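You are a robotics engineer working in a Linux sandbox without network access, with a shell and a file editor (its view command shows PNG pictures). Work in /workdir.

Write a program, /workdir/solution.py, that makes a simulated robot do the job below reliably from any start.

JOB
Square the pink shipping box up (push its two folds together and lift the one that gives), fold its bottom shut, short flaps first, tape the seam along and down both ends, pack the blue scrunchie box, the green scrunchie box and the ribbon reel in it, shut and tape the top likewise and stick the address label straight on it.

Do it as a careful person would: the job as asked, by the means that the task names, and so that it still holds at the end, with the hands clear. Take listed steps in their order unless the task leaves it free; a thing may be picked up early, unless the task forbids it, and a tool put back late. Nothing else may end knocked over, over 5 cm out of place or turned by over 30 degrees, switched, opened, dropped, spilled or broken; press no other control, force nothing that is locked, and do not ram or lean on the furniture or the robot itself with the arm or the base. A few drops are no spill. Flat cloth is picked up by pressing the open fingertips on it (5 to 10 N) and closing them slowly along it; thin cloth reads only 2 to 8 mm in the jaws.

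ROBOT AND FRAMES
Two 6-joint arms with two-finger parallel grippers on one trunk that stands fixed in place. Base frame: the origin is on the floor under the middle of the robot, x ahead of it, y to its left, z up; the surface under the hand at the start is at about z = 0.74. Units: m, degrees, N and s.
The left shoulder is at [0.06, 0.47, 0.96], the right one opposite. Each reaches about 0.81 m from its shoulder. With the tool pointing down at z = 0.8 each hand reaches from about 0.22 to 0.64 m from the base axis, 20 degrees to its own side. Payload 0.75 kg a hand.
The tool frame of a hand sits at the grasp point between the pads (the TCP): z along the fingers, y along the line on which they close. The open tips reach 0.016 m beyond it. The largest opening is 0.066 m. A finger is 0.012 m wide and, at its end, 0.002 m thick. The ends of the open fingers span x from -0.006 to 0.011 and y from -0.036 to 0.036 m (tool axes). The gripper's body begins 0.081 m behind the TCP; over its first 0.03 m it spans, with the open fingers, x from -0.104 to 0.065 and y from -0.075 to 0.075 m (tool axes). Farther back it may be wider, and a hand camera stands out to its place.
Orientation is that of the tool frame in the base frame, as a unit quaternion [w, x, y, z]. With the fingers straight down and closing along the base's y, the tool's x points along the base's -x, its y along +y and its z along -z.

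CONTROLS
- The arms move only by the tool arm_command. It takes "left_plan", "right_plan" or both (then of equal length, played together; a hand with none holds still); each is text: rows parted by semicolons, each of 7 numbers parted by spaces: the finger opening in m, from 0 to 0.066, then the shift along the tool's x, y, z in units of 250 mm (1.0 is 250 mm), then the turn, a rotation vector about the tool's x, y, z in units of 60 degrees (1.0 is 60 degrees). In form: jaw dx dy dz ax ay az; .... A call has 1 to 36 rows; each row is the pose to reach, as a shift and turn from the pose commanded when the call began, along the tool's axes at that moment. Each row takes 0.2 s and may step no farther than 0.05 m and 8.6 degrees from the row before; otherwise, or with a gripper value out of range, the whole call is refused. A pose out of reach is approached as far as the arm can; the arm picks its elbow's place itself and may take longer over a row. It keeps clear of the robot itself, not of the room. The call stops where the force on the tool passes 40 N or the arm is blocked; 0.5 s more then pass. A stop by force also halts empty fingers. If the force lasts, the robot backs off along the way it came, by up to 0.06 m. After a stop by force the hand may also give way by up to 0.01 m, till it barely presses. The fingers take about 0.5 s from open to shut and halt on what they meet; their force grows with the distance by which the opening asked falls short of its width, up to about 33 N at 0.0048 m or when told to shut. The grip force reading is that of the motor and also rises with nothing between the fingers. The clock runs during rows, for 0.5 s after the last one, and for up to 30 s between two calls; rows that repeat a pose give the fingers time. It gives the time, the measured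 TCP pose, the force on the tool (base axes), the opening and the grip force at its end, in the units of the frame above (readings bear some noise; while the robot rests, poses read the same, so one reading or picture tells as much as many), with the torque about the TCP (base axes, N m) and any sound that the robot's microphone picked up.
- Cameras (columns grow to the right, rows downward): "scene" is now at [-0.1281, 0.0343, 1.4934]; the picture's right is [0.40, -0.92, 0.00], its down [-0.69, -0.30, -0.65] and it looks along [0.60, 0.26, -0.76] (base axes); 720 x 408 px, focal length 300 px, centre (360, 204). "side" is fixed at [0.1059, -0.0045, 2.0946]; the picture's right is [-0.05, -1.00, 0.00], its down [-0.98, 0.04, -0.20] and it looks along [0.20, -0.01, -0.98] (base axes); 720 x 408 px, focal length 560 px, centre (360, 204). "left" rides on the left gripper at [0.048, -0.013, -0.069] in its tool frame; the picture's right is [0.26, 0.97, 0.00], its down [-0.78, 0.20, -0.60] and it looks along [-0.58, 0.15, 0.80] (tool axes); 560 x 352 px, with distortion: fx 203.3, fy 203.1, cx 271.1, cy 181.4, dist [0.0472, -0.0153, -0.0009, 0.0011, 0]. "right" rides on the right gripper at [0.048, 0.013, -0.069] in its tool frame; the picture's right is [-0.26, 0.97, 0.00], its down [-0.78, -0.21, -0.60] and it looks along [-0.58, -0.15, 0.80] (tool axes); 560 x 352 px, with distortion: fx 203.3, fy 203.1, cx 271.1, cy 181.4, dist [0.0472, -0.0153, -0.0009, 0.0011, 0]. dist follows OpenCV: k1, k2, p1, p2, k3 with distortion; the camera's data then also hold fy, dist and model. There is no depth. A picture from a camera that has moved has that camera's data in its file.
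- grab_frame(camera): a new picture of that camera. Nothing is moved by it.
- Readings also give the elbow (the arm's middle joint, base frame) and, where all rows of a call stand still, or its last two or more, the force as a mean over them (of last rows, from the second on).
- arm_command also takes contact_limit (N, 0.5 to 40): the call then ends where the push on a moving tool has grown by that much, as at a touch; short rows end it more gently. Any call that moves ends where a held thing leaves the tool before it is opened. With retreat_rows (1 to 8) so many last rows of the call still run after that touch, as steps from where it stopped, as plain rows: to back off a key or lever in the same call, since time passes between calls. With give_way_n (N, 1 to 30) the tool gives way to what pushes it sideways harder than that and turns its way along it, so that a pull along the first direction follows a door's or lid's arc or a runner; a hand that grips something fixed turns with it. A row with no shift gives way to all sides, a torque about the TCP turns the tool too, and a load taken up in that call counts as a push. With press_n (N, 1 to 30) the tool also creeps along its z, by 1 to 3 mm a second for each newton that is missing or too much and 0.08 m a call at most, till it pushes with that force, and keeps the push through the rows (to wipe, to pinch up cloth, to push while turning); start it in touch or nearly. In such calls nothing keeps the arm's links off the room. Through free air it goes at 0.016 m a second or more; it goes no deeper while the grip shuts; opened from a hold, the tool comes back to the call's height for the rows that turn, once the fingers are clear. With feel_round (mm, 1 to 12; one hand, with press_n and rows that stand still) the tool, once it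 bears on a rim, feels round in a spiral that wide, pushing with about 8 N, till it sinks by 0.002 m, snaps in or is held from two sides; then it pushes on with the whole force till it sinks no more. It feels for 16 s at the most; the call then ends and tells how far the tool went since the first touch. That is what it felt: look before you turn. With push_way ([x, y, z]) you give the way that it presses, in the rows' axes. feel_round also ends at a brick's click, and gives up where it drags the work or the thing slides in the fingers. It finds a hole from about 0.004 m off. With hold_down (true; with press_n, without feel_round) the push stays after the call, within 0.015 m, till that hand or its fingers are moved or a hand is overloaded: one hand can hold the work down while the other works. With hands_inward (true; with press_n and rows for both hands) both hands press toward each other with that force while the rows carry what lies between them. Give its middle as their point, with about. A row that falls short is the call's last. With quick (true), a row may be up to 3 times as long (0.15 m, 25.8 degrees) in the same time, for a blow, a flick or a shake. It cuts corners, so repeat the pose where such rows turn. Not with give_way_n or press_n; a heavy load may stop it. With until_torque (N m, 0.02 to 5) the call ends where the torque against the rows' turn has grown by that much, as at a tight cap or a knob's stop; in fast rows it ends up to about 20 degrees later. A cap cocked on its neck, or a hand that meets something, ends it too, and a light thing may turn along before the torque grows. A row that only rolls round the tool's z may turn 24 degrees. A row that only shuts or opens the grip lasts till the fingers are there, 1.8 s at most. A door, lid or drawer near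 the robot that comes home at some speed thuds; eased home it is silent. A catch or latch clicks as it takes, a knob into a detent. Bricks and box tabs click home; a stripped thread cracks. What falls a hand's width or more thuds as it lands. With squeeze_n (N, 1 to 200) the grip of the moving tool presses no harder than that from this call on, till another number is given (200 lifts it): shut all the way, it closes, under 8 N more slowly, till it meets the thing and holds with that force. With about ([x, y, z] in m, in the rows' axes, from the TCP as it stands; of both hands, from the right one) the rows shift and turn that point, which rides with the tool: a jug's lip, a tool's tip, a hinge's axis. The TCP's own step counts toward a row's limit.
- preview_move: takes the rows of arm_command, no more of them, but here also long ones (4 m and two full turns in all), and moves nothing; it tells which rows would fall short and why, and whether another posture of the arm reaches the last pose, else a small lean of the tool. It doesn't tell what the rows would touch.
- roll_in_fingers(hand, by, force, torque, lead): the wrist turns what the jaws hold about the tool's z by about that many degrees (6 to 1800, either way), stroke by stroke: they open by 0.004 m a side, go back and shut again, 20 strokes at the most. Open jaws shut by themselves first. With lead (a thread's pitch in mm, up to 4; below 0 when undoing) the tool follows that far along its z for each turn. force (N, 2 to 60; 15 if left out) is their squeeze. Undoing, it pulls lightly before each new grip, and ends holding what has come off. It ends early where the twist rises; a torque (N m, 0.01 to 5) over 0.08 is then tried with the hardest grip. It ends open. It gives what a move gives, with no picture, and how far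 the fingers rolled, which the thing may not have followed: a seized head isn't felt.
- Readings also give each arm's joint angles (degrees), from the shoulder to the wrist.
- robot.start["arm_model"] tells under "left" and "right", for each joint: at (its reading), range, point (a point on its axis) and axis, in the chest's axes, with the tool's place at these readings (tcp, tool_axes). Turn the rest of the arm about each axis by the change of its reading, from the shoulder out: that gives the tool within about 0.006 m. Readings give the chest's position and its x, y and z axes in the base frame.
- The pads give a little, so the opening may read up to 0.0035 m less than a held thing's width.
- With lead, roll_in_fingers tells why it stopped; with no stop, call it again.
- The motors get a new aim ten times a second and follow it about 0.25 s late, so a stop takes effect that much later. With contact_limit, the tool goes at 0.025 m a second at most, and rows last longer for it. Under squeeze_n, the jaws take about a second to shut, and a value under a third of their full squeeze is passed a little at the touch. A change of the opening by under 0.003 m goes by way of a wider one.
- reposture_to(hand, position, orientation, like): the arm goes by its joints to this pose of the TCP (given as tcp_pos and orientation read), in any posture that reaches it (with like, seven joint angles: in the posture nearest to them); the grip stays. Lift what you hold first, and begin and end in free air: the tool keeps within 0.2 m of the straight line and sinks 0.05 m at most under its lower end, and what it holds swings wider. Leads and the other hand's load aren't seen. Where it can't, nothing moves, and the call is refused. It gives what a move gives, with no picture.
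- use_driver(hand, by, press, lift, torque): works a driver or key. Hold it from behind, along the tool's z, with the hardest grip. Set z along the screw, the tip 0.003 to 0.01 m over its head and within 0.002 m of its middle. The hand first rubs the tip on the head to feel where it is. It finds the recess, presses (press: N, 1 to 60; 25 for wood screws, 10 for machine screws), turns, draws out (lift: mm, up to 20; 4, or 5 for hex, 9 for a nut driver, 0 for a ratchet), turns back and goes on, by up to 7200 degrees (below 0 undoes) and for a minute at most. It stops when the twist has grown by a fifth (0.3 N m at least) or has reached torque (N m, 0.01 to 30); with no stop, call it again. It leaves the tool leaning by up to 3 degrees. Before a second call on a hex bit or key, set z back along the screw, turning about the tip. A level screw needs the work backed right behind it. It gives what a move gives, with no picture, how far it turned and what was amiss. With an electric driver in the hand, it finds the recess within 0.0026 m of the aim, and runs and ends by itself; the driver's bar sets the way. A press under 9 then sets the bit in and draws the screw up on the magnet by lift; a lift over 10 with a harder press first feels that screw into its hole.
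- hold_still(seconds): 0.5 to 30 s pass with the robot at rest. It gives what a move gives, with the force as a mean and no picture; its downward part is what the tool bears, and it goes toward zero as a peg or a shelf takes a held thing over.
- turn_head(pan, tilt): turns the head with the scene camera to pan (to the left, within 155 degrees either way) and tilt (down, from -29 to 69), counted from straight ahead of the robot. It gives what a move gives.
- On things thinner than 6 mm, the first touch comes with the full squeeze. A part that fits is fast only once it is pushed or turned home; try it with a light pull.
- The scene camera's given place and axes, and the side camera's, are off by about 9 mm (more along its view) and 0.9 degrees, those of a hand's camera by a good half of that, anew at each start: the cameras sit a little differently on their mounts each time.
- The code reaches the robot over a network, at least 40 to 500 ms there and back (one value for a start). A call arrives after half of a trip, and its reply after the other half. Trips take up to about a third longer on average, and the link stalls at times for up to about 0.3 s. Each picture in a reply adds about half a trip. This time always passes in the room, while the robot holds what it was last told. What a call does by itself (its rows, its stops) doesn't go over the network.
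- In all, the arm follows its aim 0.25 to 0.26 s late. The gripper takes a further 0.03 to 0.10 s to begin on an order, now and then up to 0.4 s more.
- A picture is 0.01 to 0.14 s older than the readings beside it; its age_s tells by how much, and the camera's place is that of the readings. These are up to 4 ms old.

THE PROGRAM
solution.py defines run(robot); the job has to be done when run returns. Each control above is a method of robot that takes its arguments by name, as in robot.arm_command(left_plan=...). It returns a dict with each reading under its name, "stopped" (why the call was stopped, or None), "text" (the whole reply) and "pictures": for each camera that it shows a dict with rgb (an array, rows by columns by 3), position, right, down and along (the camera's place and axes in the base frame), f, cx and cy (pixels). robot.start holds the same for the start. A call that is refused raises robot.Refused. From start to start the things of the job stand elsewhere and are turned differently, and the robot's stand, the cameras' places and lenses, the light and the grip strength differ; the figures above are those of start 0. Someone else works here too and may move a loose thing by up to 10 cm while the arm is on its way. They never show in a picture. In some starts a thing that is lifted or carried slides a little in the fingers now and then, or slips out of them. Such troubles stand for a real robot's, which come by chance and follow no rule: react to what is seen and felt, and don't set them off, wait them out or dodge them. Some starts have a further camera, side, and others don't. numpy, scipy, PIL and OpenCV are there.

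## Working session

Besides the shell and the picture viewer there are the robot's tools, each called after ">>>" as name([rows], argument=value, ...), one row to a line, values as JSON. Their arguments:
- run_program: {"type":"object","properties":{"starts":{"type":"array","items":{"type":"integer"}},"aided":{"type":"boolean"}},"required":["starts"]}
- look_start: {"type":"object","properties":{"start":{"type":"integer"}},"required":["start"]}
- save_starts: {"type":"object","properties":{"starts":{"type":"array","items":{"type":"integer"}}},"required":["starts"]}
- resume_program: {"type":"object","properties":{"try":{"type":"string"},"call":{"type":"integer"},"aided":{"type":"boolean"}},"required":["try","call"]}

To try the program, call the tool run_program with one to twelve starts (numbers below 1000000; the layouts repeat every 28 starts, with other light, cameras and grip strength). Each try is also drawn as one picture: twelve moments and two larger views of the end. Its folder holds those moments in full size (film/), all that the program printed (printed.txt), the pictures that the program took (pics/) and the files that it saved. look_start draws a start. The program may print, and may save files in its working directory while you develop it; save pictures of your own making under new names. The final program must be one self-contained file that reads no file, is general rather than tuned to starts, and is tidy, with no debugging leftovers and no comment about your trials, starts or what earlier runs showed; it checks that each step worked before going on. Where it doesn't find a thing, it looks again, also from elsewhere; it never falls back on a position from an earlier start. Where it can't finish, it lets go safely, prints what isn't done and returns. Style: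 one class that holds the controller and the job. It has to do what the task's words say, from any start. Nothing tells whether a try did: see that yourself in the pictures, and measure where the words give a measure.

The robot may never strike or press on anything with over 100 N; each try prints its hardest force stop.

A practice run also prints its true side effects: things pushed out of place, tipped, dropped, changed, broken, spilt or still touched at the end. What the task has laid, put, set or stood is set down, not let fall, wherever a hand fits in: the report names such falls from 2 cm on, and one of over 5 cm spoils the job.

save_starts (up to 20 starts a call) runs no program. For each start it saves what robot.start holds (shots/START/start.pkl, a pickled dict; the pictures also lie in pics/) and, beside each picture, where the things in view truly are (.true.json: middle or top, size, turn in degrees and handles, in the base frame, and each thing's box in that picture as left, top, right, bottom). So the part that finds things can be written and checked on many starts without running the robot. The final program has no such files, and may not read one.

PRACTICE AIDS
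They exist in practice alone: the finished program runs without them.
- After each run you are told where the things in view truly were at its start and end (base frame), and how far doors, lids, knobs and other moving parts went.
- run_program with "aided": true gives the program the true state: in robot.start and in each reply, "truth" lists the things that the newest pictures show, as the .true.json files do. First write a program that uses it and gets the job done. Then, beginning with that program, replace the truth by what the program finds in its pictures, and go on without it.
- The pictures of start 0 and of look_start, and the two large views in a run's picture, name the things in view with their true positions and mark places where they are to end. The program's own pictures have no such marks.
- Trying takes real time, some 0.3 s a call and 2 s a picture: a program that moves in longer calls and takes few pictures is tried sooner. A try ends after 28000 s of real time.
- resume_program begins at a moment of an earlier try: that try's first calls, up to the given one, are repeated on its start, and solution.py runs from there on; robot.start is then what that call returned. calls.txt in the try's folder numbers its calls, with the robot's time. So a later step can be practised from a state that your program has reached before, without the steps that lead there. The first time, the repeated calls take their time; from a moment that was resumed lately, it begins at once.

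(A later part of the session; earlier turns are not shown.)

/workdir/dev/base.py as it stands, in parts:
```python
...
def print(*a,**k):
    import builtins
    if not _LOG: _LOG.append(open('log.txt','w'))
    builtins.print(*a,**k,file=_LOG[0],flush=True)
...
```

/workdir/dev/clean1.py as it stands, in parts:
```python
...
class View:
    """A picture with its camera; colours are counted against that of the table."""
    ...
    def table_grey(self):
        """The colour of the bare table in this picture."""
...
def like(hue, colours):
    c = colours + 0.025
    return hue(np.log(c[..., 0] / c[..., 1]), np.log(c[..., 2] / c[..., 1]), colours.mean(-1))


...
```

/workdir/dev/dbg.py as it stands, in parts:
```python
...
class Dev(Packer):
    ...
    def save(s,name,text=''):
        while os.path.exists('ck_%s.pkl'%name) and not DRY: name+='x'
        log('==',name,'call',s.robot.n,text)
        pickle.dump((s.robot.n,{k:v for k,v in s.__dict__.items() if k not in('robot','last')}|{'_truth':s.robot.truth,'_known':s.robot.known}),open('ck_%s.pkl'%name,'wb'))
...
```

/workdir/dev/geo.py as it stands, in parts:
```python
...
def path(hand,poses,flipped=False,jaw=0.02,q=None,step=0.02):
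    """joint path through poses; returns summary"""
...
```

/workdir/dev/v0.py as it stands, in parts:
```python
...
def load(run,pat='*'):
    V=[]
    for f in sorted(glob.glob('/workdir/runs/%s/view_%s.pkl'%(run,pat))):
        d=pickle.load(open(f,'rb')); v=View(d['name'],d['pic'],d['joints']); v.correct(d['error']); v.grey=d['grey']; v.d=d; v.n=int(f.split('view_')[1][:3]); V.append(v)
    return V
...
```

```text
truly, at the start (base frame, m): pink shipping box middle [0.417, -0.143, 0.742], turned -90.0 degrees; scrunchie box middle [0.484, 0.048, 0.757], turned -89.0 degrees; pink shipping box inside top [0.375, -0.143, 0.818], turned -90.0 degrees; scrunchie box middle [0.336, 0.151, 0.757], turned -102.0 degrees; ribbon reel middle [0.47, 0.216, 0.753], turned 30.0 degrees; address label middle [0.58, 0.132, 0.816], turned -90.0 degrees; pink shipping box back bottom flap middle [0.331, -0.293, 0.751], turned to 0.0 degrees (shut 90.0, open 0.0); pink shipping box back wall middle [0.417, -0.293, 0.751], turned to 178.0 degrees (shut 90.0, open 0.0); pink shipping box front bottom flap middle [0.331, -0.143, 0.742], turned to 0.0 degrees (shut 90.0, open 0.0); pink shipping box left bottom flap middle [0.335, -0.113, 0.748], turned to 0.0 degrees (shut 90.0, open 0.0); pink shipping box left wall middle [0.417, -0.113, 0.748], turned to 2.0 degrees (shut 90.0, open 0.0); pink shipping box back top flap middle [0.503, -0.293, 0.751], turned to 0.0 degrees (shut 90.0, open 0.0); pink shipping box front top flap middle [0.503, -0.143, 0.742], turned to 0.0 degrees (shut 90.0, open 0.0); pink shipping box left top flap middle [0.499, -0.113, 0.748], turned to 0.0 degrees (shut 90.0, open 0.0); red tape gun middle [0.441, -0.519, 0.769], turned 10.0 degrees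; shipping box leaflet middle [0.766, -0.188, 0.873], turned -90.0 degrees
truly, at the end (base frame, m): pink shipping box middle [0.421, -0.162, 0.79], turned -65.0 degrees; scrunchie box middle [0.383, -0.232, 0.764], turned 27.0 degrees; pink shipping box inside top [0.352, -0.194, 0.748], turned -65.0 degrees; scrunchie box middle [0.356, -0.168, 0.763], turned 25.0 degrees; ribbon reel middle [0.377, -0.187, 0.794], turned 54.0 degrees; address label middle [0.324, -0.21, 0.84], turned -155.0 degrees; pink shipping box right top flap middle [0.381, -0.258, 0.834], turned to 89.9 degrees (shut 90.0, open 0.0); pink shipping box back top flap middle [0.318, -0.214, 0.838], turned to 90.2 degrees (shut 90.0, open 0.0); pink shipping box right wall middle [0.398, -0.293, 0.79], turned to 88.6 degrees (shut 90.0, open 0.0); pink shipping box back wall middle [0.284, -0.23, 0.79], turned to 91.4 degrees (shut 90.0, open 0.0); pink shipping box front top flap middle [0.387, -0.178, 0.838], turned to 90.2 degrees (shut 90.0, open 0.0); pink shipping box left top flap middle [0.324, -0.134, 0.834], turned to 89.9 degrees (shut 90.0, open 0.0); red tape gun middle [0.447, -0.522, 0.769], turned 11.0 degrees; pink shipping box back bottom flap middle [0.318, -0.214, 0.742], turned to 90.0 degrees (shut 90.0, open 0.0); yellow rag middle [0.544, 0.558, 0.863], its own corners [[0.454, 0.63, 0.863], [0.472, 0.473, 0.863], [0.628, 0.488, 0.866], [0.611, 0.644, 0.863]], 100% lying open; pink shipping box left wall middle [0.307, -0.099, 0.79], turned to 88.6 degrees (shut 90.0, open 0.0)
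truly, parts that move: pink shipping box back bottom flap turns from 90 (shut) to 0 (open) degrees: 0 at the start, -9.6 to 90.3 on the way, 90 at the end; pink shipping box back wall turns from 90 (shut) to 0 (open) degrees: 178 at the start, 45 to 178 on the way, 91.4 at the end; pink shipping box front bottom flap turns from 90 (shut) to 0 (open) degrees: 0 at the start, -0.1 to 90.3 on the way, 90 at the end; pink shipping box left bottom flap turns from 90 (shut) to 0 (open) degrees: 0 at the start, 0 to 138.4 on the way, 89.7 at the end; pink shipping box left wall turns from 90 (shut) to 0 (open) degrees: 2 at the start, 2 to 135 on the way, 88.6 at the end; pink shipping box back top flap turns from 90 (shut) to 0 (open) degrees: 0 at the start, -2 to 90.3 on the way, 90.2 at the end; pink shipping box front top flap turns from 90 (shut) to 0 (open) degrees: 0 at the start, 0 to 90.3 on the way, 90.2 at the end; pink shipping box left top flap turns from 90 (shut) to 0 (open) degrees: 0 at the start, -0.6 to 133.2 on the way, 89.9 at the end
The box is packed, taped and labelled.

start 293: the program ran to its end; ended at 604 s after 240 calls; force stops 0; side effects: none; picture: runs/095_start293/film.png
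truly, at the start (base frame, m): pink shipping box middle [0.367, -0.093, 0.742], turned -90.0 degrees; scrunchie box middle [0.29, 0.151, 0.757], turned 171.0 degrees; pink shipping box inside top [0.325, -0.093, 0.818], turned -90.0 degrees; scrunchie box middle [0.343, 0.069, 0.757], turned 11.0 degrees; ribbon reel middle [0.396, 0.235, 0.753], turned -36.0 degrees; address label middle [0.53, 0.182, 0.816], turned -90.0 degrees; pink shipping box left wall middle [0.367, -0.063, 0.748], turned to 2.0 degrees (shut 90.0, open 0.0); pink shipping box left bottom flap middle [0.285, -0.063, 0.748], turned to 0.0 degrees (shut 90.0, open 0.0); pink shipping box front bottom flap middle [0.281, -0.093, 0.742], turned to 0.0 degrees (shut 90.0, open 0.0); pink shipping box back wall middle [0.367, -0.243, 0.751], turned to 178.0 degrees (shut 90.0, open 0.0); pink shipping box back bottom flap middle [0.281, -0.243, 0.751], turned to 0.0 degrees (shut 90.0, open 0.0); pink shipping box left top flap middle [0.449, -0.063, 0.748], turned to 0.0 degrees (shut 90.0, open 0.0); pink shipping box front top flap middle [0.453, -0.093, 0.742], turned to 0.0 degrees (shut 90.0, open 0.0); pink shipping box back top flap middle [0.453, -0.243, 0.751], turned to 0.0 degrees (shut 90.0, open 0.0); label feeder middle [0.583, 0.182, 0.777], turned -90.0 degrees; red tape gun middle [0.391, -0.469, 0.769], turned 10.0 degrees
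truly, at the end (base frame, m): pink shipping box middle [0.413, -0.068, 0.79], turned -90.0 degrees; scrunchie box middle [0.347, -0.115, 0.764], turned 0.0 degrees; pink shipping box inside top [0.336, -0.067, 0.748], turned -90.0 degrees; scrunchie box middle [0.267, 0.269, 0.757], turned 90.0 degrees; ribbon reel middle [0.396, 0.235, 0.753], turned -36.0 degrees; address label middle [0.53, 0.182, 0.816], turned -90.0 degrees; pink shipping box right top flap middle [0.336, -0.178, 0.872], turned to -1.1 degrees (shut 90.0, open 0.0); red tape gun middle [0.396, -0.472, 0.769], turned 11.0 degrees; pink shipping box right wall middle [0.335, -0.177, 0.79], turned to 87.5 degrees (shut 90.0, open 0.0); pink shipping box back top flap middle [0.258, -0.073, 0.876], turned to -1.5 degrees (shut 90.0, open 0.0); yellow rag middle [0.494, 0.608, 0.863], its own corners [[0.404, 0.68, 0.863], [0.422, 0.523, 0.863], [0.578, 0.538, 0.866], [0.561, 0.694, 0.863]], 100% lying open; pink shipping box left top flap middle [0.337, 0.037, 0.872], turned to -0.4 degrees (shut 90.0, open 0.0); pink shipping box front top flap middle [0.412, -0.068, 0.876], turned to 1.1 degrees (shut 90.0, open 0.0); small gear middle [0.317, -0.672, 0.762], turned -90.0 degrees; pink shipping box right bottom flap middle [0.334, -0.139, 0.746], turned to 89.9 degrees (shut 90.0, open 0.0); bridge pillar middle [0.392, -0.672, 0.756], turned -90.0 degrees
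truly, parts that move: pink shipping box left wall turns from 90 (shut) to 0 (open) degrees: 2 at the start, 2 to 135 on the way, 87.5 at the end; pink shipping box left bottom flap turns from 90 (shut) to 0 (open) degrees: 0 at the start, -0.7 to 140.8 on the way, 89.9 at the end; pink shipping box front bottom flap turns from 90 (shut) to 0 (open) degrees: 0 at the start, -1.2 to 90.3 on the way, 90.2 at the end; pink shipping box back wall turns from 90 (shut) to 0 (open) degrees: 178 at the start, 45 to 178 on the way, 92.5 at the end; pink shipping box back bottom flap turns from 90 (shut) to 0 (open) degrees: 0 at the start, -10.3 to 90.3 on the way, 90.1 at the end; pink shipping box left top flap turns from 90 (shut) to 0 (open) degrees: 0 at the start, -0.5 to 0 on the way, -0.4 at the end; pink shipping box front top flap turns from 90 (shut) to 0 (open) degrees: 0 at the start, 0 to 1.5 on the way, 1.1 at the end; pink shipping box back top flap turns from 90 (shut) to 0 (open) degrees: 0 at the start, -1.6 to 5.2 on the way, -1.5 at the end
Try 1: the green box is no longer where it was.
Try 2: the green box is no longer where it was.
Try 3: the green box is no longer where it was.
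Try 4: the green box is no longer where it was.
Stopped, as the green box is no longer where it was. Not done: packing the green box, packing the reel, shutting its top, taping its top, labelling it.

start 294: the program ran to its end; ended at 914 s after 327 calls; force stops 0; side effects: none; picture: runs/095_start294/film.png
truly, at the start (base frame, m): pink shipping box middle [0.337, -0.16, 0.742], turned -62.0 degrees; scrunchie box middle [0.293, 0.055, 0.757], turned 128.0 degrees; pink shipping box inside top [0.3, -0.179, 0.818], turned -62.0 degrees; scrunchie box middle [0.485, 0.033, 0.757], turned 5.0 degrees; ribbon reel middle [0.456, 0.222, 0.753], turned 177.0 degrees; address label middle [0.564, 0.145, 0.816], turned -62.0 degrees; pink shipping box left wall middle [0.323, -0.133, 0.748], turned to 2.0 degrees (shut 90.0, open 0.0); pink shipping box left bottom flap middle [0.251, -0.171, 0.748], turned to 0.0 degrees (shut 90.0, open 0.0); pink shipping box left top flap middle [0.396, -0.094, 0.748], turned to 0.0 degrees (shut 90.0, open 0.0); pink shipping box front bottom flap middle [0.261, -0.2, 0.742], turned to 0.0 degrees (shut 90.0, open 0.0); pink shipping box front top flap middle [0.414, -0.119, 0.742], turned to 0.0 degrees (shut 90.0, open 0.0); pink shipping box back wall middle [0.407, -0.292, 0.751], turned to 178.0 degrees (shut 90.0, open 0.0); pink shipping box back bottom flap middle [0.331, -0.332, 0.751], turned to 0.0 degrees (shut 90.0, open 0.0); pink shipping box back top flap middle [0.484, -0.252, 0.751], turned to 0.0 degrees (shut 90.0, open 0.0); shipping box leaflet middle [0.682, -0.166, 0.873], turned -92.0 degrees; label feeder middle [0.61, 0.17, 0.777], turned -62.0 degrees
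truly, at the end (base frame, m): pink shipping box middle [0.429, -0.17, 0.79], turned -66.0 degrees; scrunchie box middle [0.394, -0.236, 0.764], turned 25.0 degrees; pink shipping box inside top [0.359, -0.202, 0.748], turned -66.0 degrees; scrunchie box middle [0.36, -0.164, 0.764], turned 24.0 degrees; ribbon reel middle [0.387, -0.188, 0.794], turned -159.0 degrees; address label middle [0.328, -0.216, 0.84], turned -155.0 degrees; pink shipping box right top flap middle [0.388, -0.264, 0.834], turned to 89.9 degrees (shut 90.0, open 0.0); pink shipping box back top flap middle [0.323, -0.216, 0.838], turned to 90.2 degrees (shut 90.0, open 0.0); pink shipping box right wall middle [0.403, -0.299, 0.79], turned to 90.6 degrees (shut 90.0, open 0.0); pink shipping box back wall middle [0.289, -0.232, 0.79], turned to 89.4 degrees (shut 90.0, open 0.0); pink shipping box front top flap middle [0.395, -0.186, 0.838], turned to 90.2 degrees (shut 90.0, open 0.0); pink shipping box left top flap middle [0.33, -0.139, 0.834], turned to 89.9 degrees (shut 90.0, open 0.0); yellow rag middle [0.543, 0.558, 0.863], its own corners [[0.454, 0.63, 0.863], [0.472, 0.473, 0.863], [0.628, 0.488, 0.866], [0.611, 0.644, 0.863]], 100% lying open; pink shipping box back bottom flap middle [0.323, -0.216, 0.742], turned to 90.0 degrees (shut 90.0, open 0.0); red tape gun middle [0.533, -0.486, 0.769], turned 4.0 degrees; pink shipping box front bottom flap middle [0.395, -0.186, 0.742], turned to 90.0 degrees (shut 90.0, open 0.0)
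truly, parts that move: pink shipping box left wall turns from 90 (shut) to 0 (open) degrees: 2 at the start, 2 to 135 on the way, 90.6 at the end; pink shipping box left bottom flap turns from 90 (shut) to 0 (open) degrees: 0 at the start, -0.2 to 135.9 on the way, 89.7 at the end; pink shipping box left top flap turns from 90 (shut) to 0 (open) degrees: 0 at the start, -0.6 to 127.9 on the way, 89.9 at the end; pink shipping box front bottom flap turns from 90 (shut) to 0 (open) degrees: 0 at the start, -0.7 to 90.3 on the way, 90 at the end; pink shipping box front top flap turns from 90 (shut) to 0 (open) degrees: 0 at the start, -0.3 to 90.3 on the way, 90.2 at the end; pink shipping box back wall turns from 90 (shut) to 0 (open) degrees: 178 at the start, 45 to 178 on the way, 89.4 at the end; pink shipping box back bottom flap turns from 90 (shut) to 0 (open) degrees: 0 at the start, -10.6 to 90.3 on the way, 90 at the end; pink shipping box back top flap turns from 90 (shut) to 0 (open) degrees: 0 at the start, -1.9 to 90.3 on the way, 90.2 at the end
The box is packed, taped and labelled.

start 304: the program ran to its end; ended at 930 s after 321 calls; force stops 0; side effects: none; picture: runs/095_start304/film.png
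truly, at the start (base frame, m): pink shipping box middle [0.347, -0.151, 0.742], turned -86.0 degrees; scrunchie box middle [0.295, 0.054, 0.757], turned 103.0 degrees; pink shipping box inside top [0.305, -0.154, 0.818], turned -86.0 degrees; scrunchie box middle [0.363, 0.217, 0.757], turned 163.0 degrees; ribbon reel middle [0.402, 0.046, 0.753], turned 134.0 degrees; address label middle [0.535, 0.17, 0.816], turned -81.0 degrees; pink shipping box left wall middle [0.345, -0.121, 0.748], turned to 2.0 degrees (shut 90.0, open 0.0); pink shipping box left bottom flap middle [0.262, -0.127, 0.748], turned to 0.0 degrees (shut 90.0, open 0.0); pink shipping box front bottom flap middle [0.261, -0.158, 0.742], turned to 0.0 degrees (shut 90.0, open 0.0); pink shipping box left top flap middle [0.427, -0.115, 0.748], turned to 0.0 degrees (shut 90.0, open 0.0); pink shipping box back wall middle [0.358, -0.301, 0.751], turned to 178.0 degrees (shut 90.0, open 0.0); pink shipping box back bottom flap middle [0.272, -0.307, 0.751], turned to 0.0 degrees (shut 90.0, open 0.0); pink shipping box front top flap middle [0.433, -0.145, 0.742], turned to 0.0 degrees (shut 90.0, open 0.0); label feeder middle [0.588, 0.179, 0.777], turned -81.0 degrees; pink shipping box back top flap middle [0.444, -0.294, 0.751], turned to 0.0 degrees (shut 90.0, open 0.0); red tape gun middle [0.397, -0.486, 0.769], turned 16.0 degrees
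truly, at the end (base frame, m): pink shipping box middle [0.43, -0.165, 0.79], turned -68.0 degrees; scrunchie box middle [0.389, -0.231, 0.764], turned -158.0 degrees; pink shipping box inside top [0.359, -0.194, 0.748], turned -68.0 degrees; scrunchie box middle [0.365, -0.163, 0.764], turned -158.0 degrees; ribbon reel middle [0.385, -0.187, 0.794], turned -165.0 degrees; address label middle [0.331, -0.209, 0.84], turned -158.0 degrees; pink shipping box right top flap middle [0.384, -0.259, 0.834], turned to 89.9 degrees (shut 90.0, open 0.0); pink shipping box back top flap middle [0.324, -0.21, 0.838], turned to 90.2 degrees (shut 90.0, open 0.0); pink shipping box right wall middle [0.399, -0.294, 0.79], turned to 89.0 degrees (shut 90.0, open 0.0); pink shipping box back wall middle [0.288, -0.224, 0.79], turned to 91.0 degrees (shut 90.0, open 0.0); red tape gun middle [0.397, -0.489, 0.769], turned 16.0 degrees; pink shipping box front top flap middle [0.395, -0.179, 0.838], turned to 90.2 degrees (shut 90.0, open 0.0); yellow rag middle [0.494, 0.558, 0.863], its own corners [[0.404, 0.63, 0.863], [0.422, 0.473, 0.863], [0.578, 0.488, 0.866], [0.561, 0.644, 0.863]], 100% lying open; pink shipping box left top flap middle [0.334, -0.131, 0.834], turned to 89.9 degrees (shut 90.0, open 0.0); pink shipping box back bottom flap middle [0.324, -0.21, 0.742], turned to 90.0 degrees (shut 90.0, open 0.0); pink shipping box front bottom flap middle [0.395, -0.179, 0.742], turned to 90.0 degrees (shut 90.0, open 0.0)
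truly, parts that move: pink shipping box left wall turns from 90 (shut) to 0 (open) degrees: 2 at the start, 2 to 135 on the way, 89 at the end; pink shipping box left bottom flap turns from 90 (shut) to 0 (open) degrees: 0 at the start, -0.5 to 135.1 on the way, 89.7 at the end; pink shipping box front bottom flap turns from 90 (shut) to 0 (open) degrees: 0 at the start, -0.5 to 90.3 on the way, 90 at the end; pink shipping box left top flap turns from 90 (shut) to 0 (open) degrees: 0 at the start, -0.7 to 125.2 on the way, 89.9 at the end; pink shipping box back wall turns from 90 (shut) to 0 (open) degrees: 178 at the start, 45 to 178 on the way, 91 at the end; pink shipping box back bottom flap turns from 90 (shut) to 0 (open) degrees: 0 at the start, -10.5 to 90.3 on the way, 90 at the end; pink shipping box front top flap turns from 90 (shut) to 0 (open) degrees: 0 at the start, -1.2 to 90.3 on the way, 90.2 at the end; pink shipping box back top flap turns from 90 (shut) to 0 (open) degrees: 0 at the start, -1.1 to 90.3 on the way, 90.2 at the end
The box is packed, taped and labelled.
```

View /workdir/runs/095_start280/film.png

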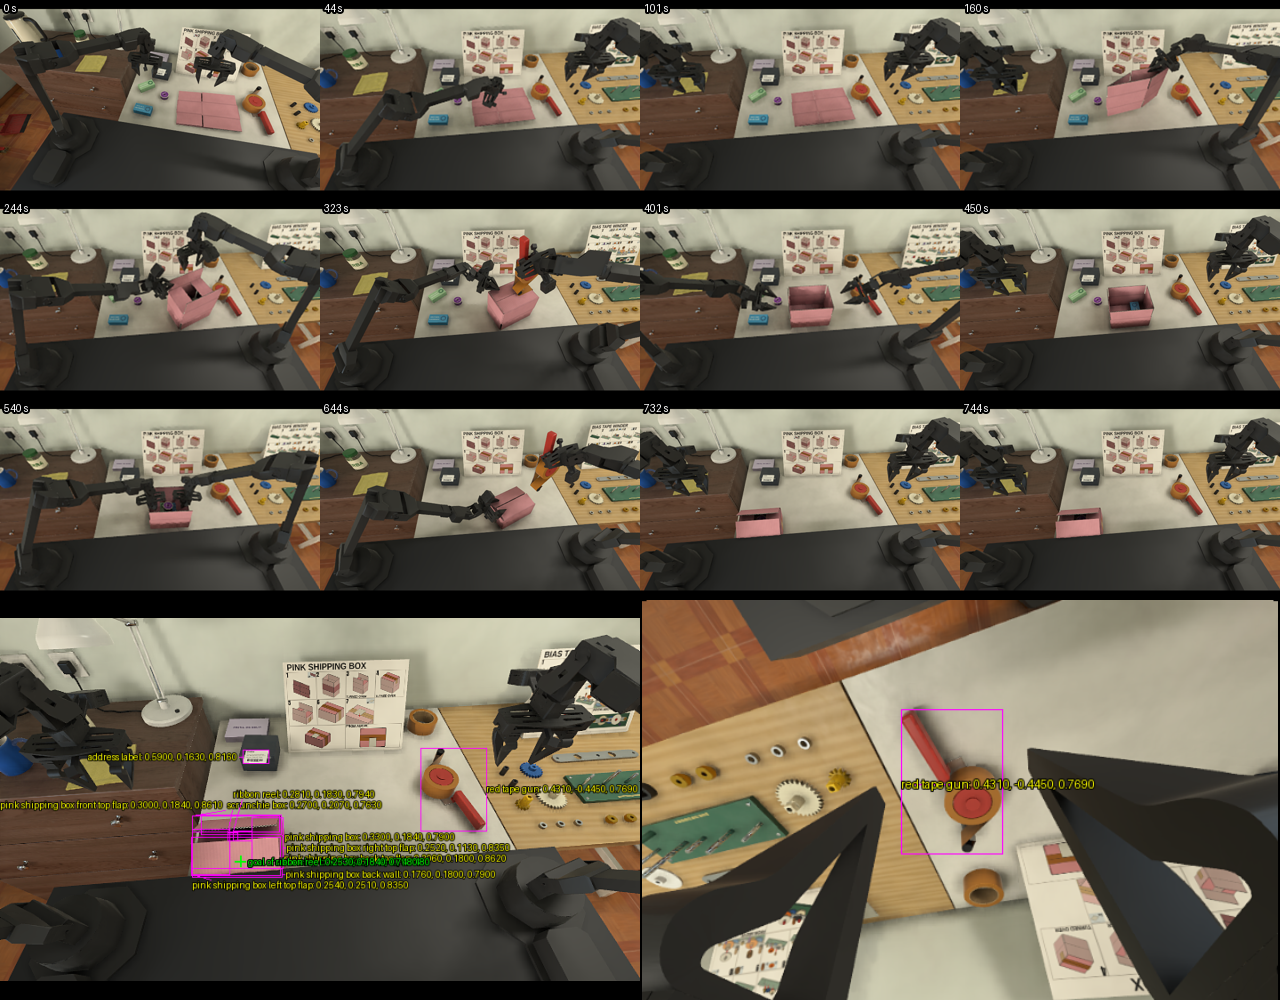

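```bash
cd /workdir/runs/095_start280; ls; ls pics | tail -30 | tr '\n' ' '; tail -75 calls.txt | cut -c1-150
```

```text
calls.txt
film
film.png
pics
printed.txt
solution.py
249_scene.json 249_scene.png 255_scene.json 255_scene.png 256_right.json 256_right.png 275_right.json 275_right.png 282_scene.json 282_scene.png 284_right.json 284_right.png 290_scene.json 290_scene.png 292_scene.json 292_scene.png 300_scene.json 300_scene.png 322_left.json 322_left.png 323_right.json 323_right.png 325_scene.json 325_scene.png 327_scene.json 327_scene.png 329_scene.json 329_scene.png 331_scene.json 331_scene.png 225 566.6 s grab_frame
226 571.7 s arm_command
227 573.3 s arm_command
228 575.3 s arm_command
229 577.7 s arm_command
230 580.2 s arm_command
231 582.9 s arm_command
232 586.1 s arm_command
233 587.9 s arm_command
234 589.2 s arm_command
235 591.0 s arm_command
236 593.6 s arm_command
237 598.2 s hold_still
238 601.1 s arm_command
239 603.5 s arm_command
240 606.1 s arm_command
241 608.1 s arm_command
242 614.0 s arm_command
243 614.1 s grab_frame
244 615.6 s arm_command
245 617.1 s arm_command
246 618.3 s arm_command
247 620.6 s arm_command
248 621.5 s reposture_to
249 625.8 s arm_command
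250 625.9 s grab_frame
251 630.6 s arm_command
252 630.7 s grab_frame
253 632.2 s arm_command
254 633.6 s arm_command
255 634.9 s arm_command
256 637.5 s arm_command
257 643.8 s arm_command
258 643.9 s grab_frame
259 645.3 s arm_command
260 645.4 s grab_frame
261 647.8 s arm_command
262 650.8 s arm_command
263 652.0 s arm_command
264 656.9 s arm_command
265 658.7 s arm_command
266 660.5 s arm_command
267 663.2 s arm_command
268 663.3 s grab_frame
269 668.2 s arm_command
270 672.9 s arm_command
271 678.1 s arm_command
272 681.8 s arm_command
273 683.6 s arm_command
274 687.6 s arm_command
275 689.8 s arm_command
276 693.8 s arm_command
277 696.3 s arm_command
278 702.3 s arm_command
279 706.6 s arm_command
280 708.2 s arm_command
281 713.9 s arm_command
282 716.7 s arm_command
283 717.7 s arm_command
284 719.6 s arm_command
285 722.3 s arm_command
286 723.2 s reposture_to
287 724.4 s reposture_to
288 727.9 s arm_command
289 728.0 s grab_frame
290 728.2 s grab_frame
291 732.1 s arm_command
292 732.2 s grab_frame
293 734.9 s arm_command
294 735.0 s grab_frame
295 737.7 s arm_command
296 737.8 s grab_frame
297 740.7 s arm_command
298 740.8 s grab_frame
299 743.7 s arm_command
```

```bash
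cd /workdir/runs/095_start280; cat > /workdir/dev/mont.py <<'E'
import sys
from PIL import Image, ImageDraw
def mont(fs,out,cols=3,crop=None,size=(480,300)):
    W,H=size; im=Image.new('RGB',(W*cols,H*((len(fs)+cols-1)//cols)))
    for k,f in enumerate(fs):
        a=Image.open(f).convert('RGB')
        if crop and 'scene' in f: a=a.crop(crop)
        a=a.resize((W,H),Image.LANCZOS); ImageDraw.Draw(a).text((3,3),'/'.join(f.split('/')[-3:])[-40:],fill=(255,255,0)); im.paste(a,(k%cols*W,k//cols*H))
    im.save(out)
if __name__=='__main__': mont(sys.argv[1:],'/workdir/tmp/a.png',crop=(200,70,560,295))
E
ls film; python3 /workdir/dev/mont.py pics/249_scene.png pics/255_scene.png pics/275_right.png pics/282_scene.png pics/284_right.png pics/290_scene.png pics/292_scene.png pics/300_scene.png pics/325_scene.png; cat printed.txt; cat pics/282_scene.json | head -c 600
```

```text
00_0s.png
01_44s.png
02_101s.png
03_160s.png
04_244s.png
05_323s.png
06_401s.png
07_450s.png
08_540s.png
09_644s.png
10_732s.png
11_744s.png
Try 1: the tape gun did not stay in the right hand, or it met something.
Try 1: the box does not look as it should.
Try 2: the box does not look as it should.
Try 3: the box does not look as it should.
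Try 4: the box does not look as it should.
Stopped, as the box does not look as it should. Not done: taping its top, labelling it.
{"position": [-0.1245, -0.0072, 1.4893], "right": [-0.0878, -0.9961, 0.0], "down": [-0.7857, 0.0692, -0.6147], "along": [0.6123, -0.054, -0.7887], "f": 321.1, "cx": 360.0, "cy": 204.0, "age_s": 0.092}
```

View /workdir/tmp/a.png

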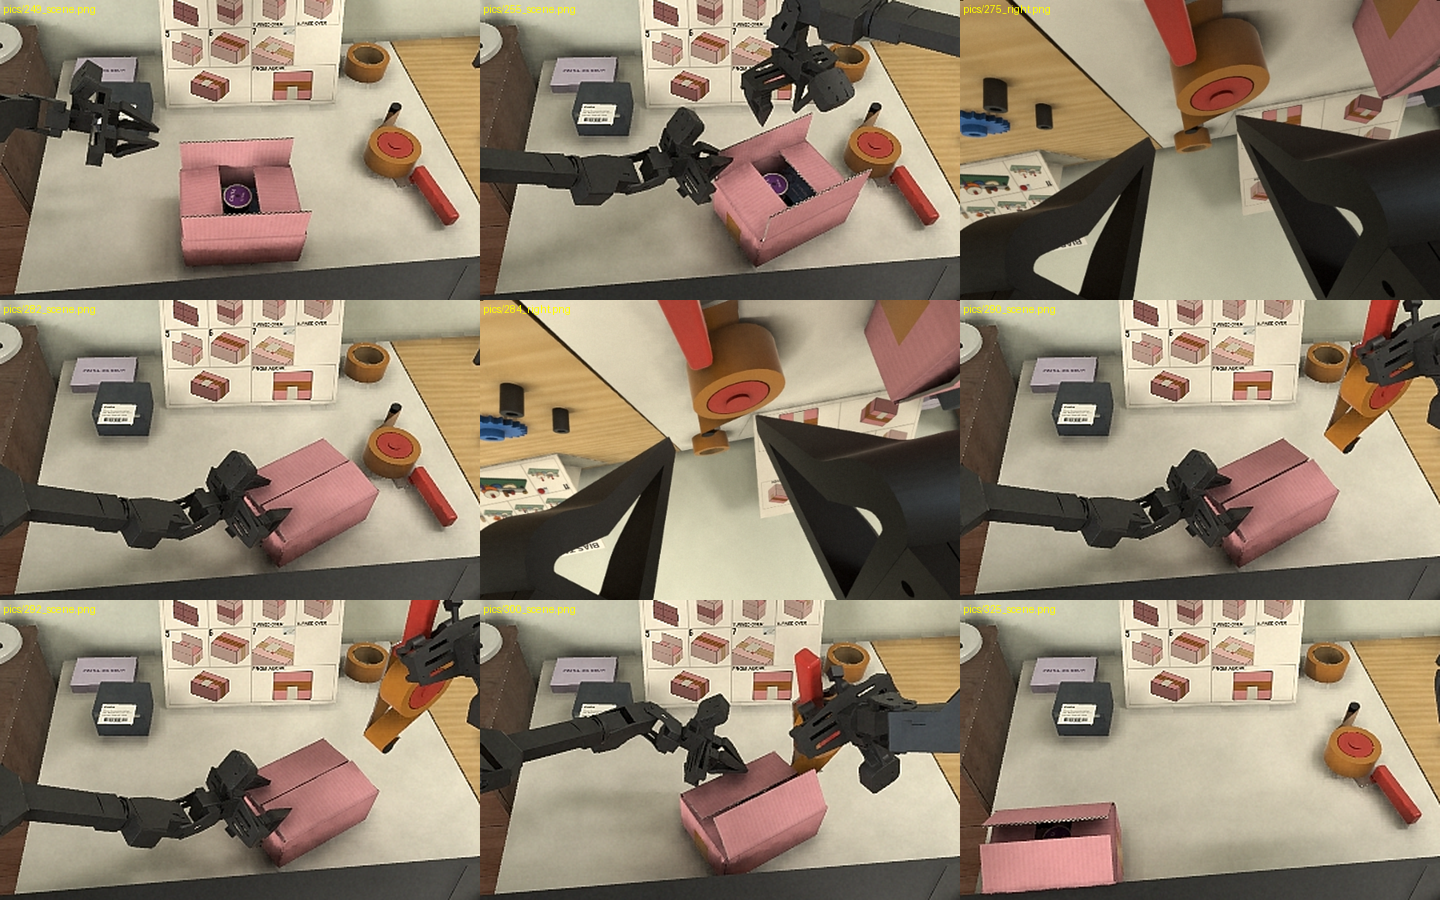

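```bash
cd /workdir/runs; python3 - <<'E'
import sys,glob,re; sys.path.insert(0,'/workdir/dev')
from mont import mont
fs=['095_start280/pics/%s_scene.png'%k for k in('290','292','300')]
for r in ('095_start290','095_start285'):
    l=sorted(glob.glob(r+'/pics/*_scene.png')); print([x[-13:-10] for x in l])
    fs+=l[-5:-2]
mont(fs,'/workdir/tmp/a.png',crop=(320,90,560,290),size=(480,400))
E
```

```text
['000', '006', '007', '051', '052', '053', '096', '098', '107', '109', '119', '132', '139', '167', '169', '178', '195', '196', '197', '199', '210', '212', '221', '229', '237', '245', '253', '269', '275', '301', '303', '311', '327', '328', '329', '340']
['000', '006', '007', '050', '051', '052', '095', '097', '107', '109', '119', '132', '139', '167', '169', '178', '195', '196', '197', '199', '210', '212', '220', '228', '236', '244', '252', '268', '274', '300', '302', '310', '326', '327', '328', '339']
```

View /workdir/tmp/a.png

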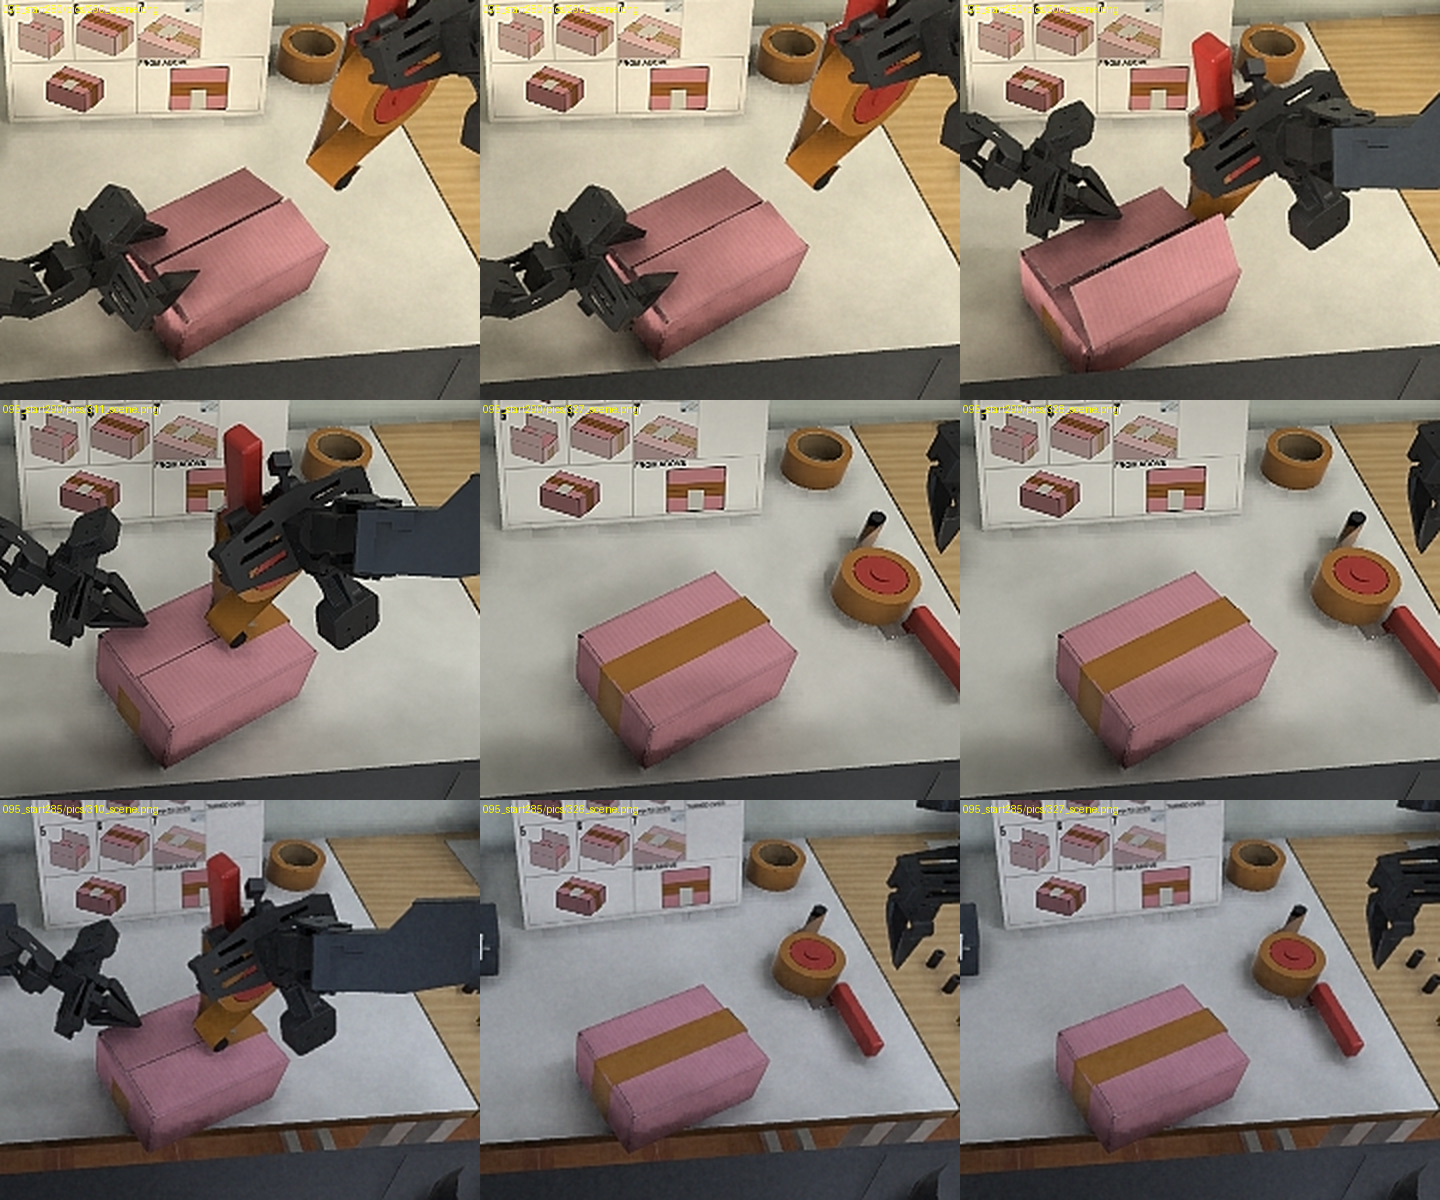

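```bash
cd /workdir/runs; for s in 198 211 235 246; do echo "-- $s"; grep -a "gun slip\| at \[" 089_start$s/log.txt | awk '/gun slip/{n=0} n++<5' | cut -c1-130; done; cd 095_start293; ls pics | grep png | tail -32 | tr '\n' ' '; cat printed.txt | head -2
```

```text
-- 198
   gun slip [-1.3 0.7][-5 0 0 -1 1] ag [70 57] gf21
   #168 L[1 2 -1] at [139 -49] true [137 1 -50] lean 8/9 tilt 90 box 4,2,-0 sk 0.2 w22.0 
   #169 L[1 2 -1] at [110 -19] true [120 2 -21] lean 13/9 tilt 92 box 4,2,-0 sk 1.3 w23.0 
   #170 L[1 2 -1] at [139 -48] true [141 3 -51] lean 10/9 tilt 93 box 4,2,-0 sk 2.2 w22.0 
   #171 L[1 2 -1] at [101 -19] true [120 4 -22] lean 15/10 tilt 93 box 4,2,-0 sk 2.8 w23.8  r
   gun slip [-0.6 1.0][-5 -0 1 -1 1] ag [83 42] gf21
   #297 L[2 -3 -2] at [142 -50] true [136 2 -49] lean 8/9 tilt 90 box 5,1,0 sk -0.7 w22.0 
   #298 L[2 -3 -2] at [110 -18] true [120 3 -19] lean 13/9 tilt 92 box 5,1,0 sk 2.5 w23.0 
   #299 L[2 -3 -2] at [140 -49] true [138 2 -50] lean 10/10 tilt 93 box 5,1,0 sk 2.6 w22.2 
   #300 L[2 -3 -2] at [102 -19] true [120 3 -21] lean 16/10 tilt 93 box 5,1,0 sk 3.5 w24.0  r r
-- 211
   gun slip [0.4 0.4][-5 -0 0 -1 1] ag [70 55] gf33
   #151 L[0 0 -0] at [142 -49] true [139 4 -48] lean 9/10 tilt 90 box -0,-1,-2 sk 0.2 w21.8 
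   #152 L[-0 -0 0] at [111 -20] true [121 7 -20] lean 10/9 tilt 90 box -7,-5,-2 sk 1.6 w21.8  r
   #153 L[-0 0 0] at [110 -5] true [119 7 -4] lean 9/9 tilt 90 box -7,-5,-2 sk 1.0 w21.8 
   #154 L[-0 0 -0] at [34 10] true [32 1 11] lean 15/16 tilt 90 box -0,-1,-2 sk 0.4 w21.8  r r r
   gun slip [0.2 0.7][-5 0 0 -1 1] ag [78 36] gf33
   #278 L[3 -1 -0] at [143 -49] true [139 2 -47] lean 8/10 tilt 90 box -0,-0,-2 sk 0.2 w21.8 
   #279 L[3 -1 -0] at [114 -21] true [122 3 -21] lean 12/10 tilt 91 box -1,-1,-2 sk 1.3 w22.4  r r
   #280 L[4 -1 -0] at [113 -2] true [121 4 -2] lean 12/10 tilt 91 box -1,-1,-2 sk 2.0 w22.4 
   #281 L[4 -1 -0] at [34 7] true [59 3 10] lean 23/16 tilt 90 box -1,-1,-2 sk 2.0 w23.9  r r
-- 235
   gun slip [0.8 0.4][-2 -5 1 1 0] ag [86 61] gf33
   #165 L[-1 -1 -1] at [140 -52] true [135 2 -49] lean 8/9 tilt 89 box -11,-4,0 sk -0.3 w21.9 
   #166 L[-0 -1 -1] at [112 -20] true [121 1 -18] lean 13/10 tilt 90 box -11,-4,0 sk 0.8 w22.4  r r
   #167 L[-0 -1 -1] at [108 -0] true [116 1 1] lean 12/9 tilt 91 box -11,-4,0 sk 1.3 w22.4  r
   #168 L[-1 -1 -1] at [31 11] true [27 -2 11] lean 15/16 tilt 90 box -11,-4,0 sk 0.0 w21.9  r r
   gun slip [0.7 0.3][-2 -5 1 1 0] ag [85 50] gf33
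   #294 L[3 -3 -2] at [140 -51] true [134 -7 -50] lean 8/9 tilt 89 box -10,-2,1 sk -1.1 w21.9 
   #295 L[3 -2 -2] at [113 -23] true [121 -3 -23] lean 13/10 tilt 90 box -11,-1,1 sk 0.5 w22.4  r
   #296 L[3 -2 -2] at [113 -7] true [120 -3 -7] lean 13/10 tilt 90 box -11,-1,1 sk 0.5 w22.4  r
   #297 L[3 -2 -2] at [35 12] true [32 -3 10] lean 16/16 tilt 90 box -11,-1,1 sk -0.2 w21.9  r r r
-- 246
   gun slip [-1.7 0.4][-0 -1 0 0 0] ag [80 62] gf33
   #137 L[1 0 -2] at [139 -53] true [135 -2 -51] lean 8/9 tilt 90 box 1,-6,0 sk -0.6 w21.8 
   #138 L[1 1 -2] at [114 -21] true [123 3 -19] lean 13/10 tilt 90 box 1,-6,0 sk 1.2 w22.4  r r
   #139 L[1 1 -2] at [108 2] true [117 2 4] lean 12/9 tilt 91 box 1,-6,0 sk 1.7 w22.4  r
   #140 L[1 1 -2] at [33 10] true [30 1 10] lean 16/16 tilt 91 box 1,-6,0 sk 0.2 w21.8  r r
   gun slip [-3.3 0.6][-2 3 1 1 0] ag [85 57] gf33
   #263 L[2 -3 -2] at [138 -50] true [131 -0 -48] lean 7/9 tilt 89 box 3,-5,1 sk -0.9 w21.8 
   #264 L[2 -3 -2] at [113 -20] true [121 1 -20] lean 13/10 tilt 91 box 3,-5,1 sk 1.2 w22.7  r r
   #265 L[2 -3 -2] at [110 0] true [119 2 1] lean 13/10 tilt 91 box 3,-5,1 sk 2.0 w22.7  r
   #266 L[2 -3 -2] at [31 11] true [27 4 11] lean 15/16 tilt 91 box 3,-5,1 sk 0.9 w21.8  r r
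194_right.png 196_scene.png 197_scene.png 198_scene.png 200_scene.png 210_scene.png 212_scene.png 215_left.png 223_scene.png 229_left.png 231_scene.png 233_left.png 235_left.png 237_left.png 239_scene.png 241_left.png 243_scene.png 245_left.png 247_left.png 249_left.png 251_scene.png 253_left.png 255_scene.png 257_left.png 259_left.png 261_left.png 263_scene.png 265_left.png 267_scene.png 269_left.png 271_left.png 273_left.png Try 1: the green box is no longer where it was.
Try 2: the green box is no longer where it was.
```

```bash
cd /workdir/runs; for d in 089_start*; do echo "-- $d $(grep -a "gun slip" $d/log.txt | awk '{print $NF}' | tr '\n' ' ')"; grep -a " at \[[23][0-9] " $d/log.txt | cut -c1-130; done; cd 095_start293; python3 /workdir/dev/mont.py pics/231_scene.png pics/233_left.png pics/235_left.png pics/237_left.png pics/241_left.png pics/245_left.png
```

```text
-- 089_start198 gf21 gf21 
   #173 L[1 2 -2] at [35 8] true [78 5 11] lean 29/16 tilt 86 box 4,2,-0 sk 2.1 w25.7  r r r
   #302 L[2 -3 -2] at [36 7] true [75 5 11] lean 29/16 tilt 86 box 5,1,0 sk 2.8 w25.7  r r r
-- 089_start208 gf33 gf33 
   #150 L[-1 -0 -0] at [30 7] true [28 -1 10] lean 16/15 tilt 91 box 2,3,-0 sk 0.6 w21.9  r r r
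   #277 L[1 -3 -0] at [34 7] true [60 2 10] lean 24/16 tilt 90 box 3,4,-0 sk 1.8 w23.8  r
-- 089_start211 gf33 gf33 
   #154 L[-0 0 -0] at [34 10] true [32 1 11] lean 15/16 tilt 90 box -0,-1,-2 sk 0.4 w21.8  r r r
   #281 L[4 -1 -0] at [34 7] true [59 3 10] lean 23/16 tilt 90 box -1,-1,-2 sk 2.0 w23.9  r r
-- 089_start212 gf32 gf33 
   #158 L[2 1 -1] at [35 7] true [55 5 10] lean 22/16 tilt 90 box 4,2,0 sk 0.3 w23.5  r
   #286 L[3 -2 -1] at [32 7] true [50 4 10] lean 22/16 tilt 90 box 6,3,0 sk 0.0 w23.1  r r
-- 089_start221 gf30 gf30 
   #138 L[0 1 1] at [32 11] true [52 0 10] lean 22/16 tilt 90 box -3,-8,-0 sk 0.6 w23.5  r r
   #265 L[2 -4 1] at [34 13] true [29 -1 11] lean 15/16 tilt 90 box -2,-6,-0 sk 0.5 w22.0  r r r
-- 089_start223 gf21 gf21 
   #148 L[1 -1 0] at [32 7] true [53 3 10] lean 22/16 tilt 90 box -2,3,-1 sk 1.7 w24.0  r r
   #276 L[2 -2 -0] at [36 6] true [57 0 10] lean 24/16 tilt 90 box -0,3,1 sk 0.3 w24.2  r r
-- 089_start235 gf33 gf33 
   #168 L[-1 -1 -1] at [31 11] true [27 -2 11] lean 15/16 tilt 90 box -11,-4,0 sk 0.0 w21.9  r r
   #297 L[3 -2 -2] at [35 12] true [32 -3 10] lean 16/16 tilt 90 box -11,-1,1 sk -0.2 w21.9  r r r
-- 089_start241 gf33 gf33 
   #154 L[1 1 -0] at [33 13] true [32 3 11] lean 15/16 tilt 92 box -1,-2,0 sk 1.6 w21.8  r r r
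   #281 L[2 -2 -0] at [30 10] true [24 -0 11] lean 15/16 tilt 91 box 2,-2,-1 sk 1.3 w21.8  r r
-- 089_start245 gf24 gf24 
   #139 L[2 1 0] at [33 7] true [59 4 10] lean 24/16 tilt 90 box 1,-7,0 sk 1.0 w24.1  r r
   #265 L[3 -2 0] at [31 9] true [31 4 10] lean 16/15 tilt 90 box 2,-6,-0 sk 0.1 w22.1  r r r
-- 089_start246 gf33 gf33 
   #140 L[1 1 -2] at [33 10] true [30 1 10] lean 16/16 tilt 91 box 1,-6,0 sk 0.2 w21.8  r r
   #266 L[2 -3 -2] at [31 11] true [27 4 11] lean 15/16 tilt 91 box 3,-5,1 sk 0.9 w21.8  r r
-- 089_start247 gf30 gf31 
   #138 L[-0 1 1] at [33 12] true [30 6 11] lean 15/16 tilt 90 box 2,-1,-0 sk 0.4 w22.0  r r r
   #265 L[3 -2 1] at [32 11] true [28 7 11] lean 15/16 tilt 90 box 3,1,0 sk 0.4 w22.0  r r r
-- 089_start250 gf33 gf33 
   #150 L[0 1 -1] at [29 10] true [27 -1 10] lean 16/15 tilt 91 box -1,1,-0 sk 1.2 w21.8  r r r
   #277 L[4 -1 -1] at [33 8] true [49 -2 10] lean 22/16 tilt 90 box 1,1,0 sk 0.6 w23.0  r r
```

View /workdir/tmp/a.png

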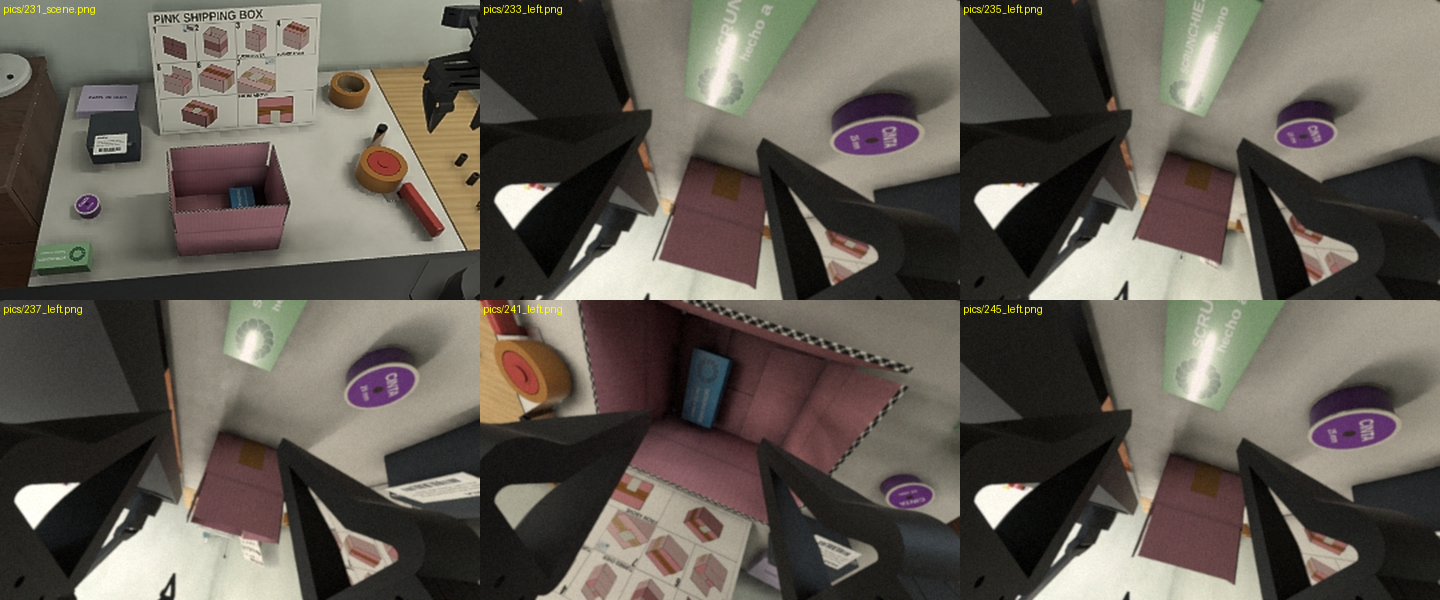

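```bash
cd /workdir/runs; cat > /workdir/dev/x1.py <<'E'
import sys,glob,json,runpy,numpy as np; sys.path.insert(0,'/workdir/dev')
from PIL import Image
G=runpy.run_path('/workdir/dev/clean1.py'); globals().update({k:v for k,v in G.items() if not k.startswith('__')})
def pic(f):
    d=json.load(open(f[:-3]+'json')); d['rgb']=np.array(Image.open(f).convert('RGB')); return d
def view(f):
    n=f.split('_')[-1][:-4]; return View(n,pic(f))
def greyof(r,cam):
    fs=sorted(glob.glob(r+'/pics/*_%s.png'%cam))[1:8 if cam!='scene' else 2]
    return np.median(np.vstack([view(f).table_grey() for f in fs]),axis=0)
E
python3 - <<'E'
exec(open('/workdir/dev/x1.py').read())
from mont import mont
r='095_start293'; g=greyof(r,'left'); print(g)
out=[]
for k in ('233','235','237'):
    v=view(r+'/pics/%s_left.png'%k); v.grey=g
    s=like(green,v.rgb/g); Image.fromarray((255*s).astype(np.uint8)).save('/workdir/tmp/g%s.png'%k); out.append('/workdir/tmp/g%s.png'%k)
    if k=='233':
        for p in ((250,60),(260,110),(290,20),(350,20),(320,90),(300,120),(200,60),(400,60)):
            c=v.rgb[p[1],p[0]]/g+.025; print(p,np.log(c[0]/c[1]).round(2),np.log(c[2]/c[1]).round(2),c.mean().round(2))
ims=[]
for f in ('095_start280/pics/290_scene.png','095_start290/pics/301_scene.png','095_start285/pics/300_scene.png'):
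    o='/workdir/tmp/c%d.png'%len(ims); Image.open(f).crop((440,60,620,200)).save(o); ims.append(o)
mont(out+ims,'/workdir/tmp/a.png',size=(480,340))
E
```

```text
[194.12330627 185.21769714 167.4317627 ]
(250, 60) -0.16 -0.12 0.78
(260, 110) -0.06 -0.0 1.0
(290, 20) -0.12 -0.07 0.85
(350, 20) -0.23 -0.18 0.7
(320, 90) -0.18 -0.13 0.8
(300, 120) -0.14 -0.1 0.84
(200, 60) 0.0 -0.02 0.7
(400, 60) -0.01 -0.01 0.77
```

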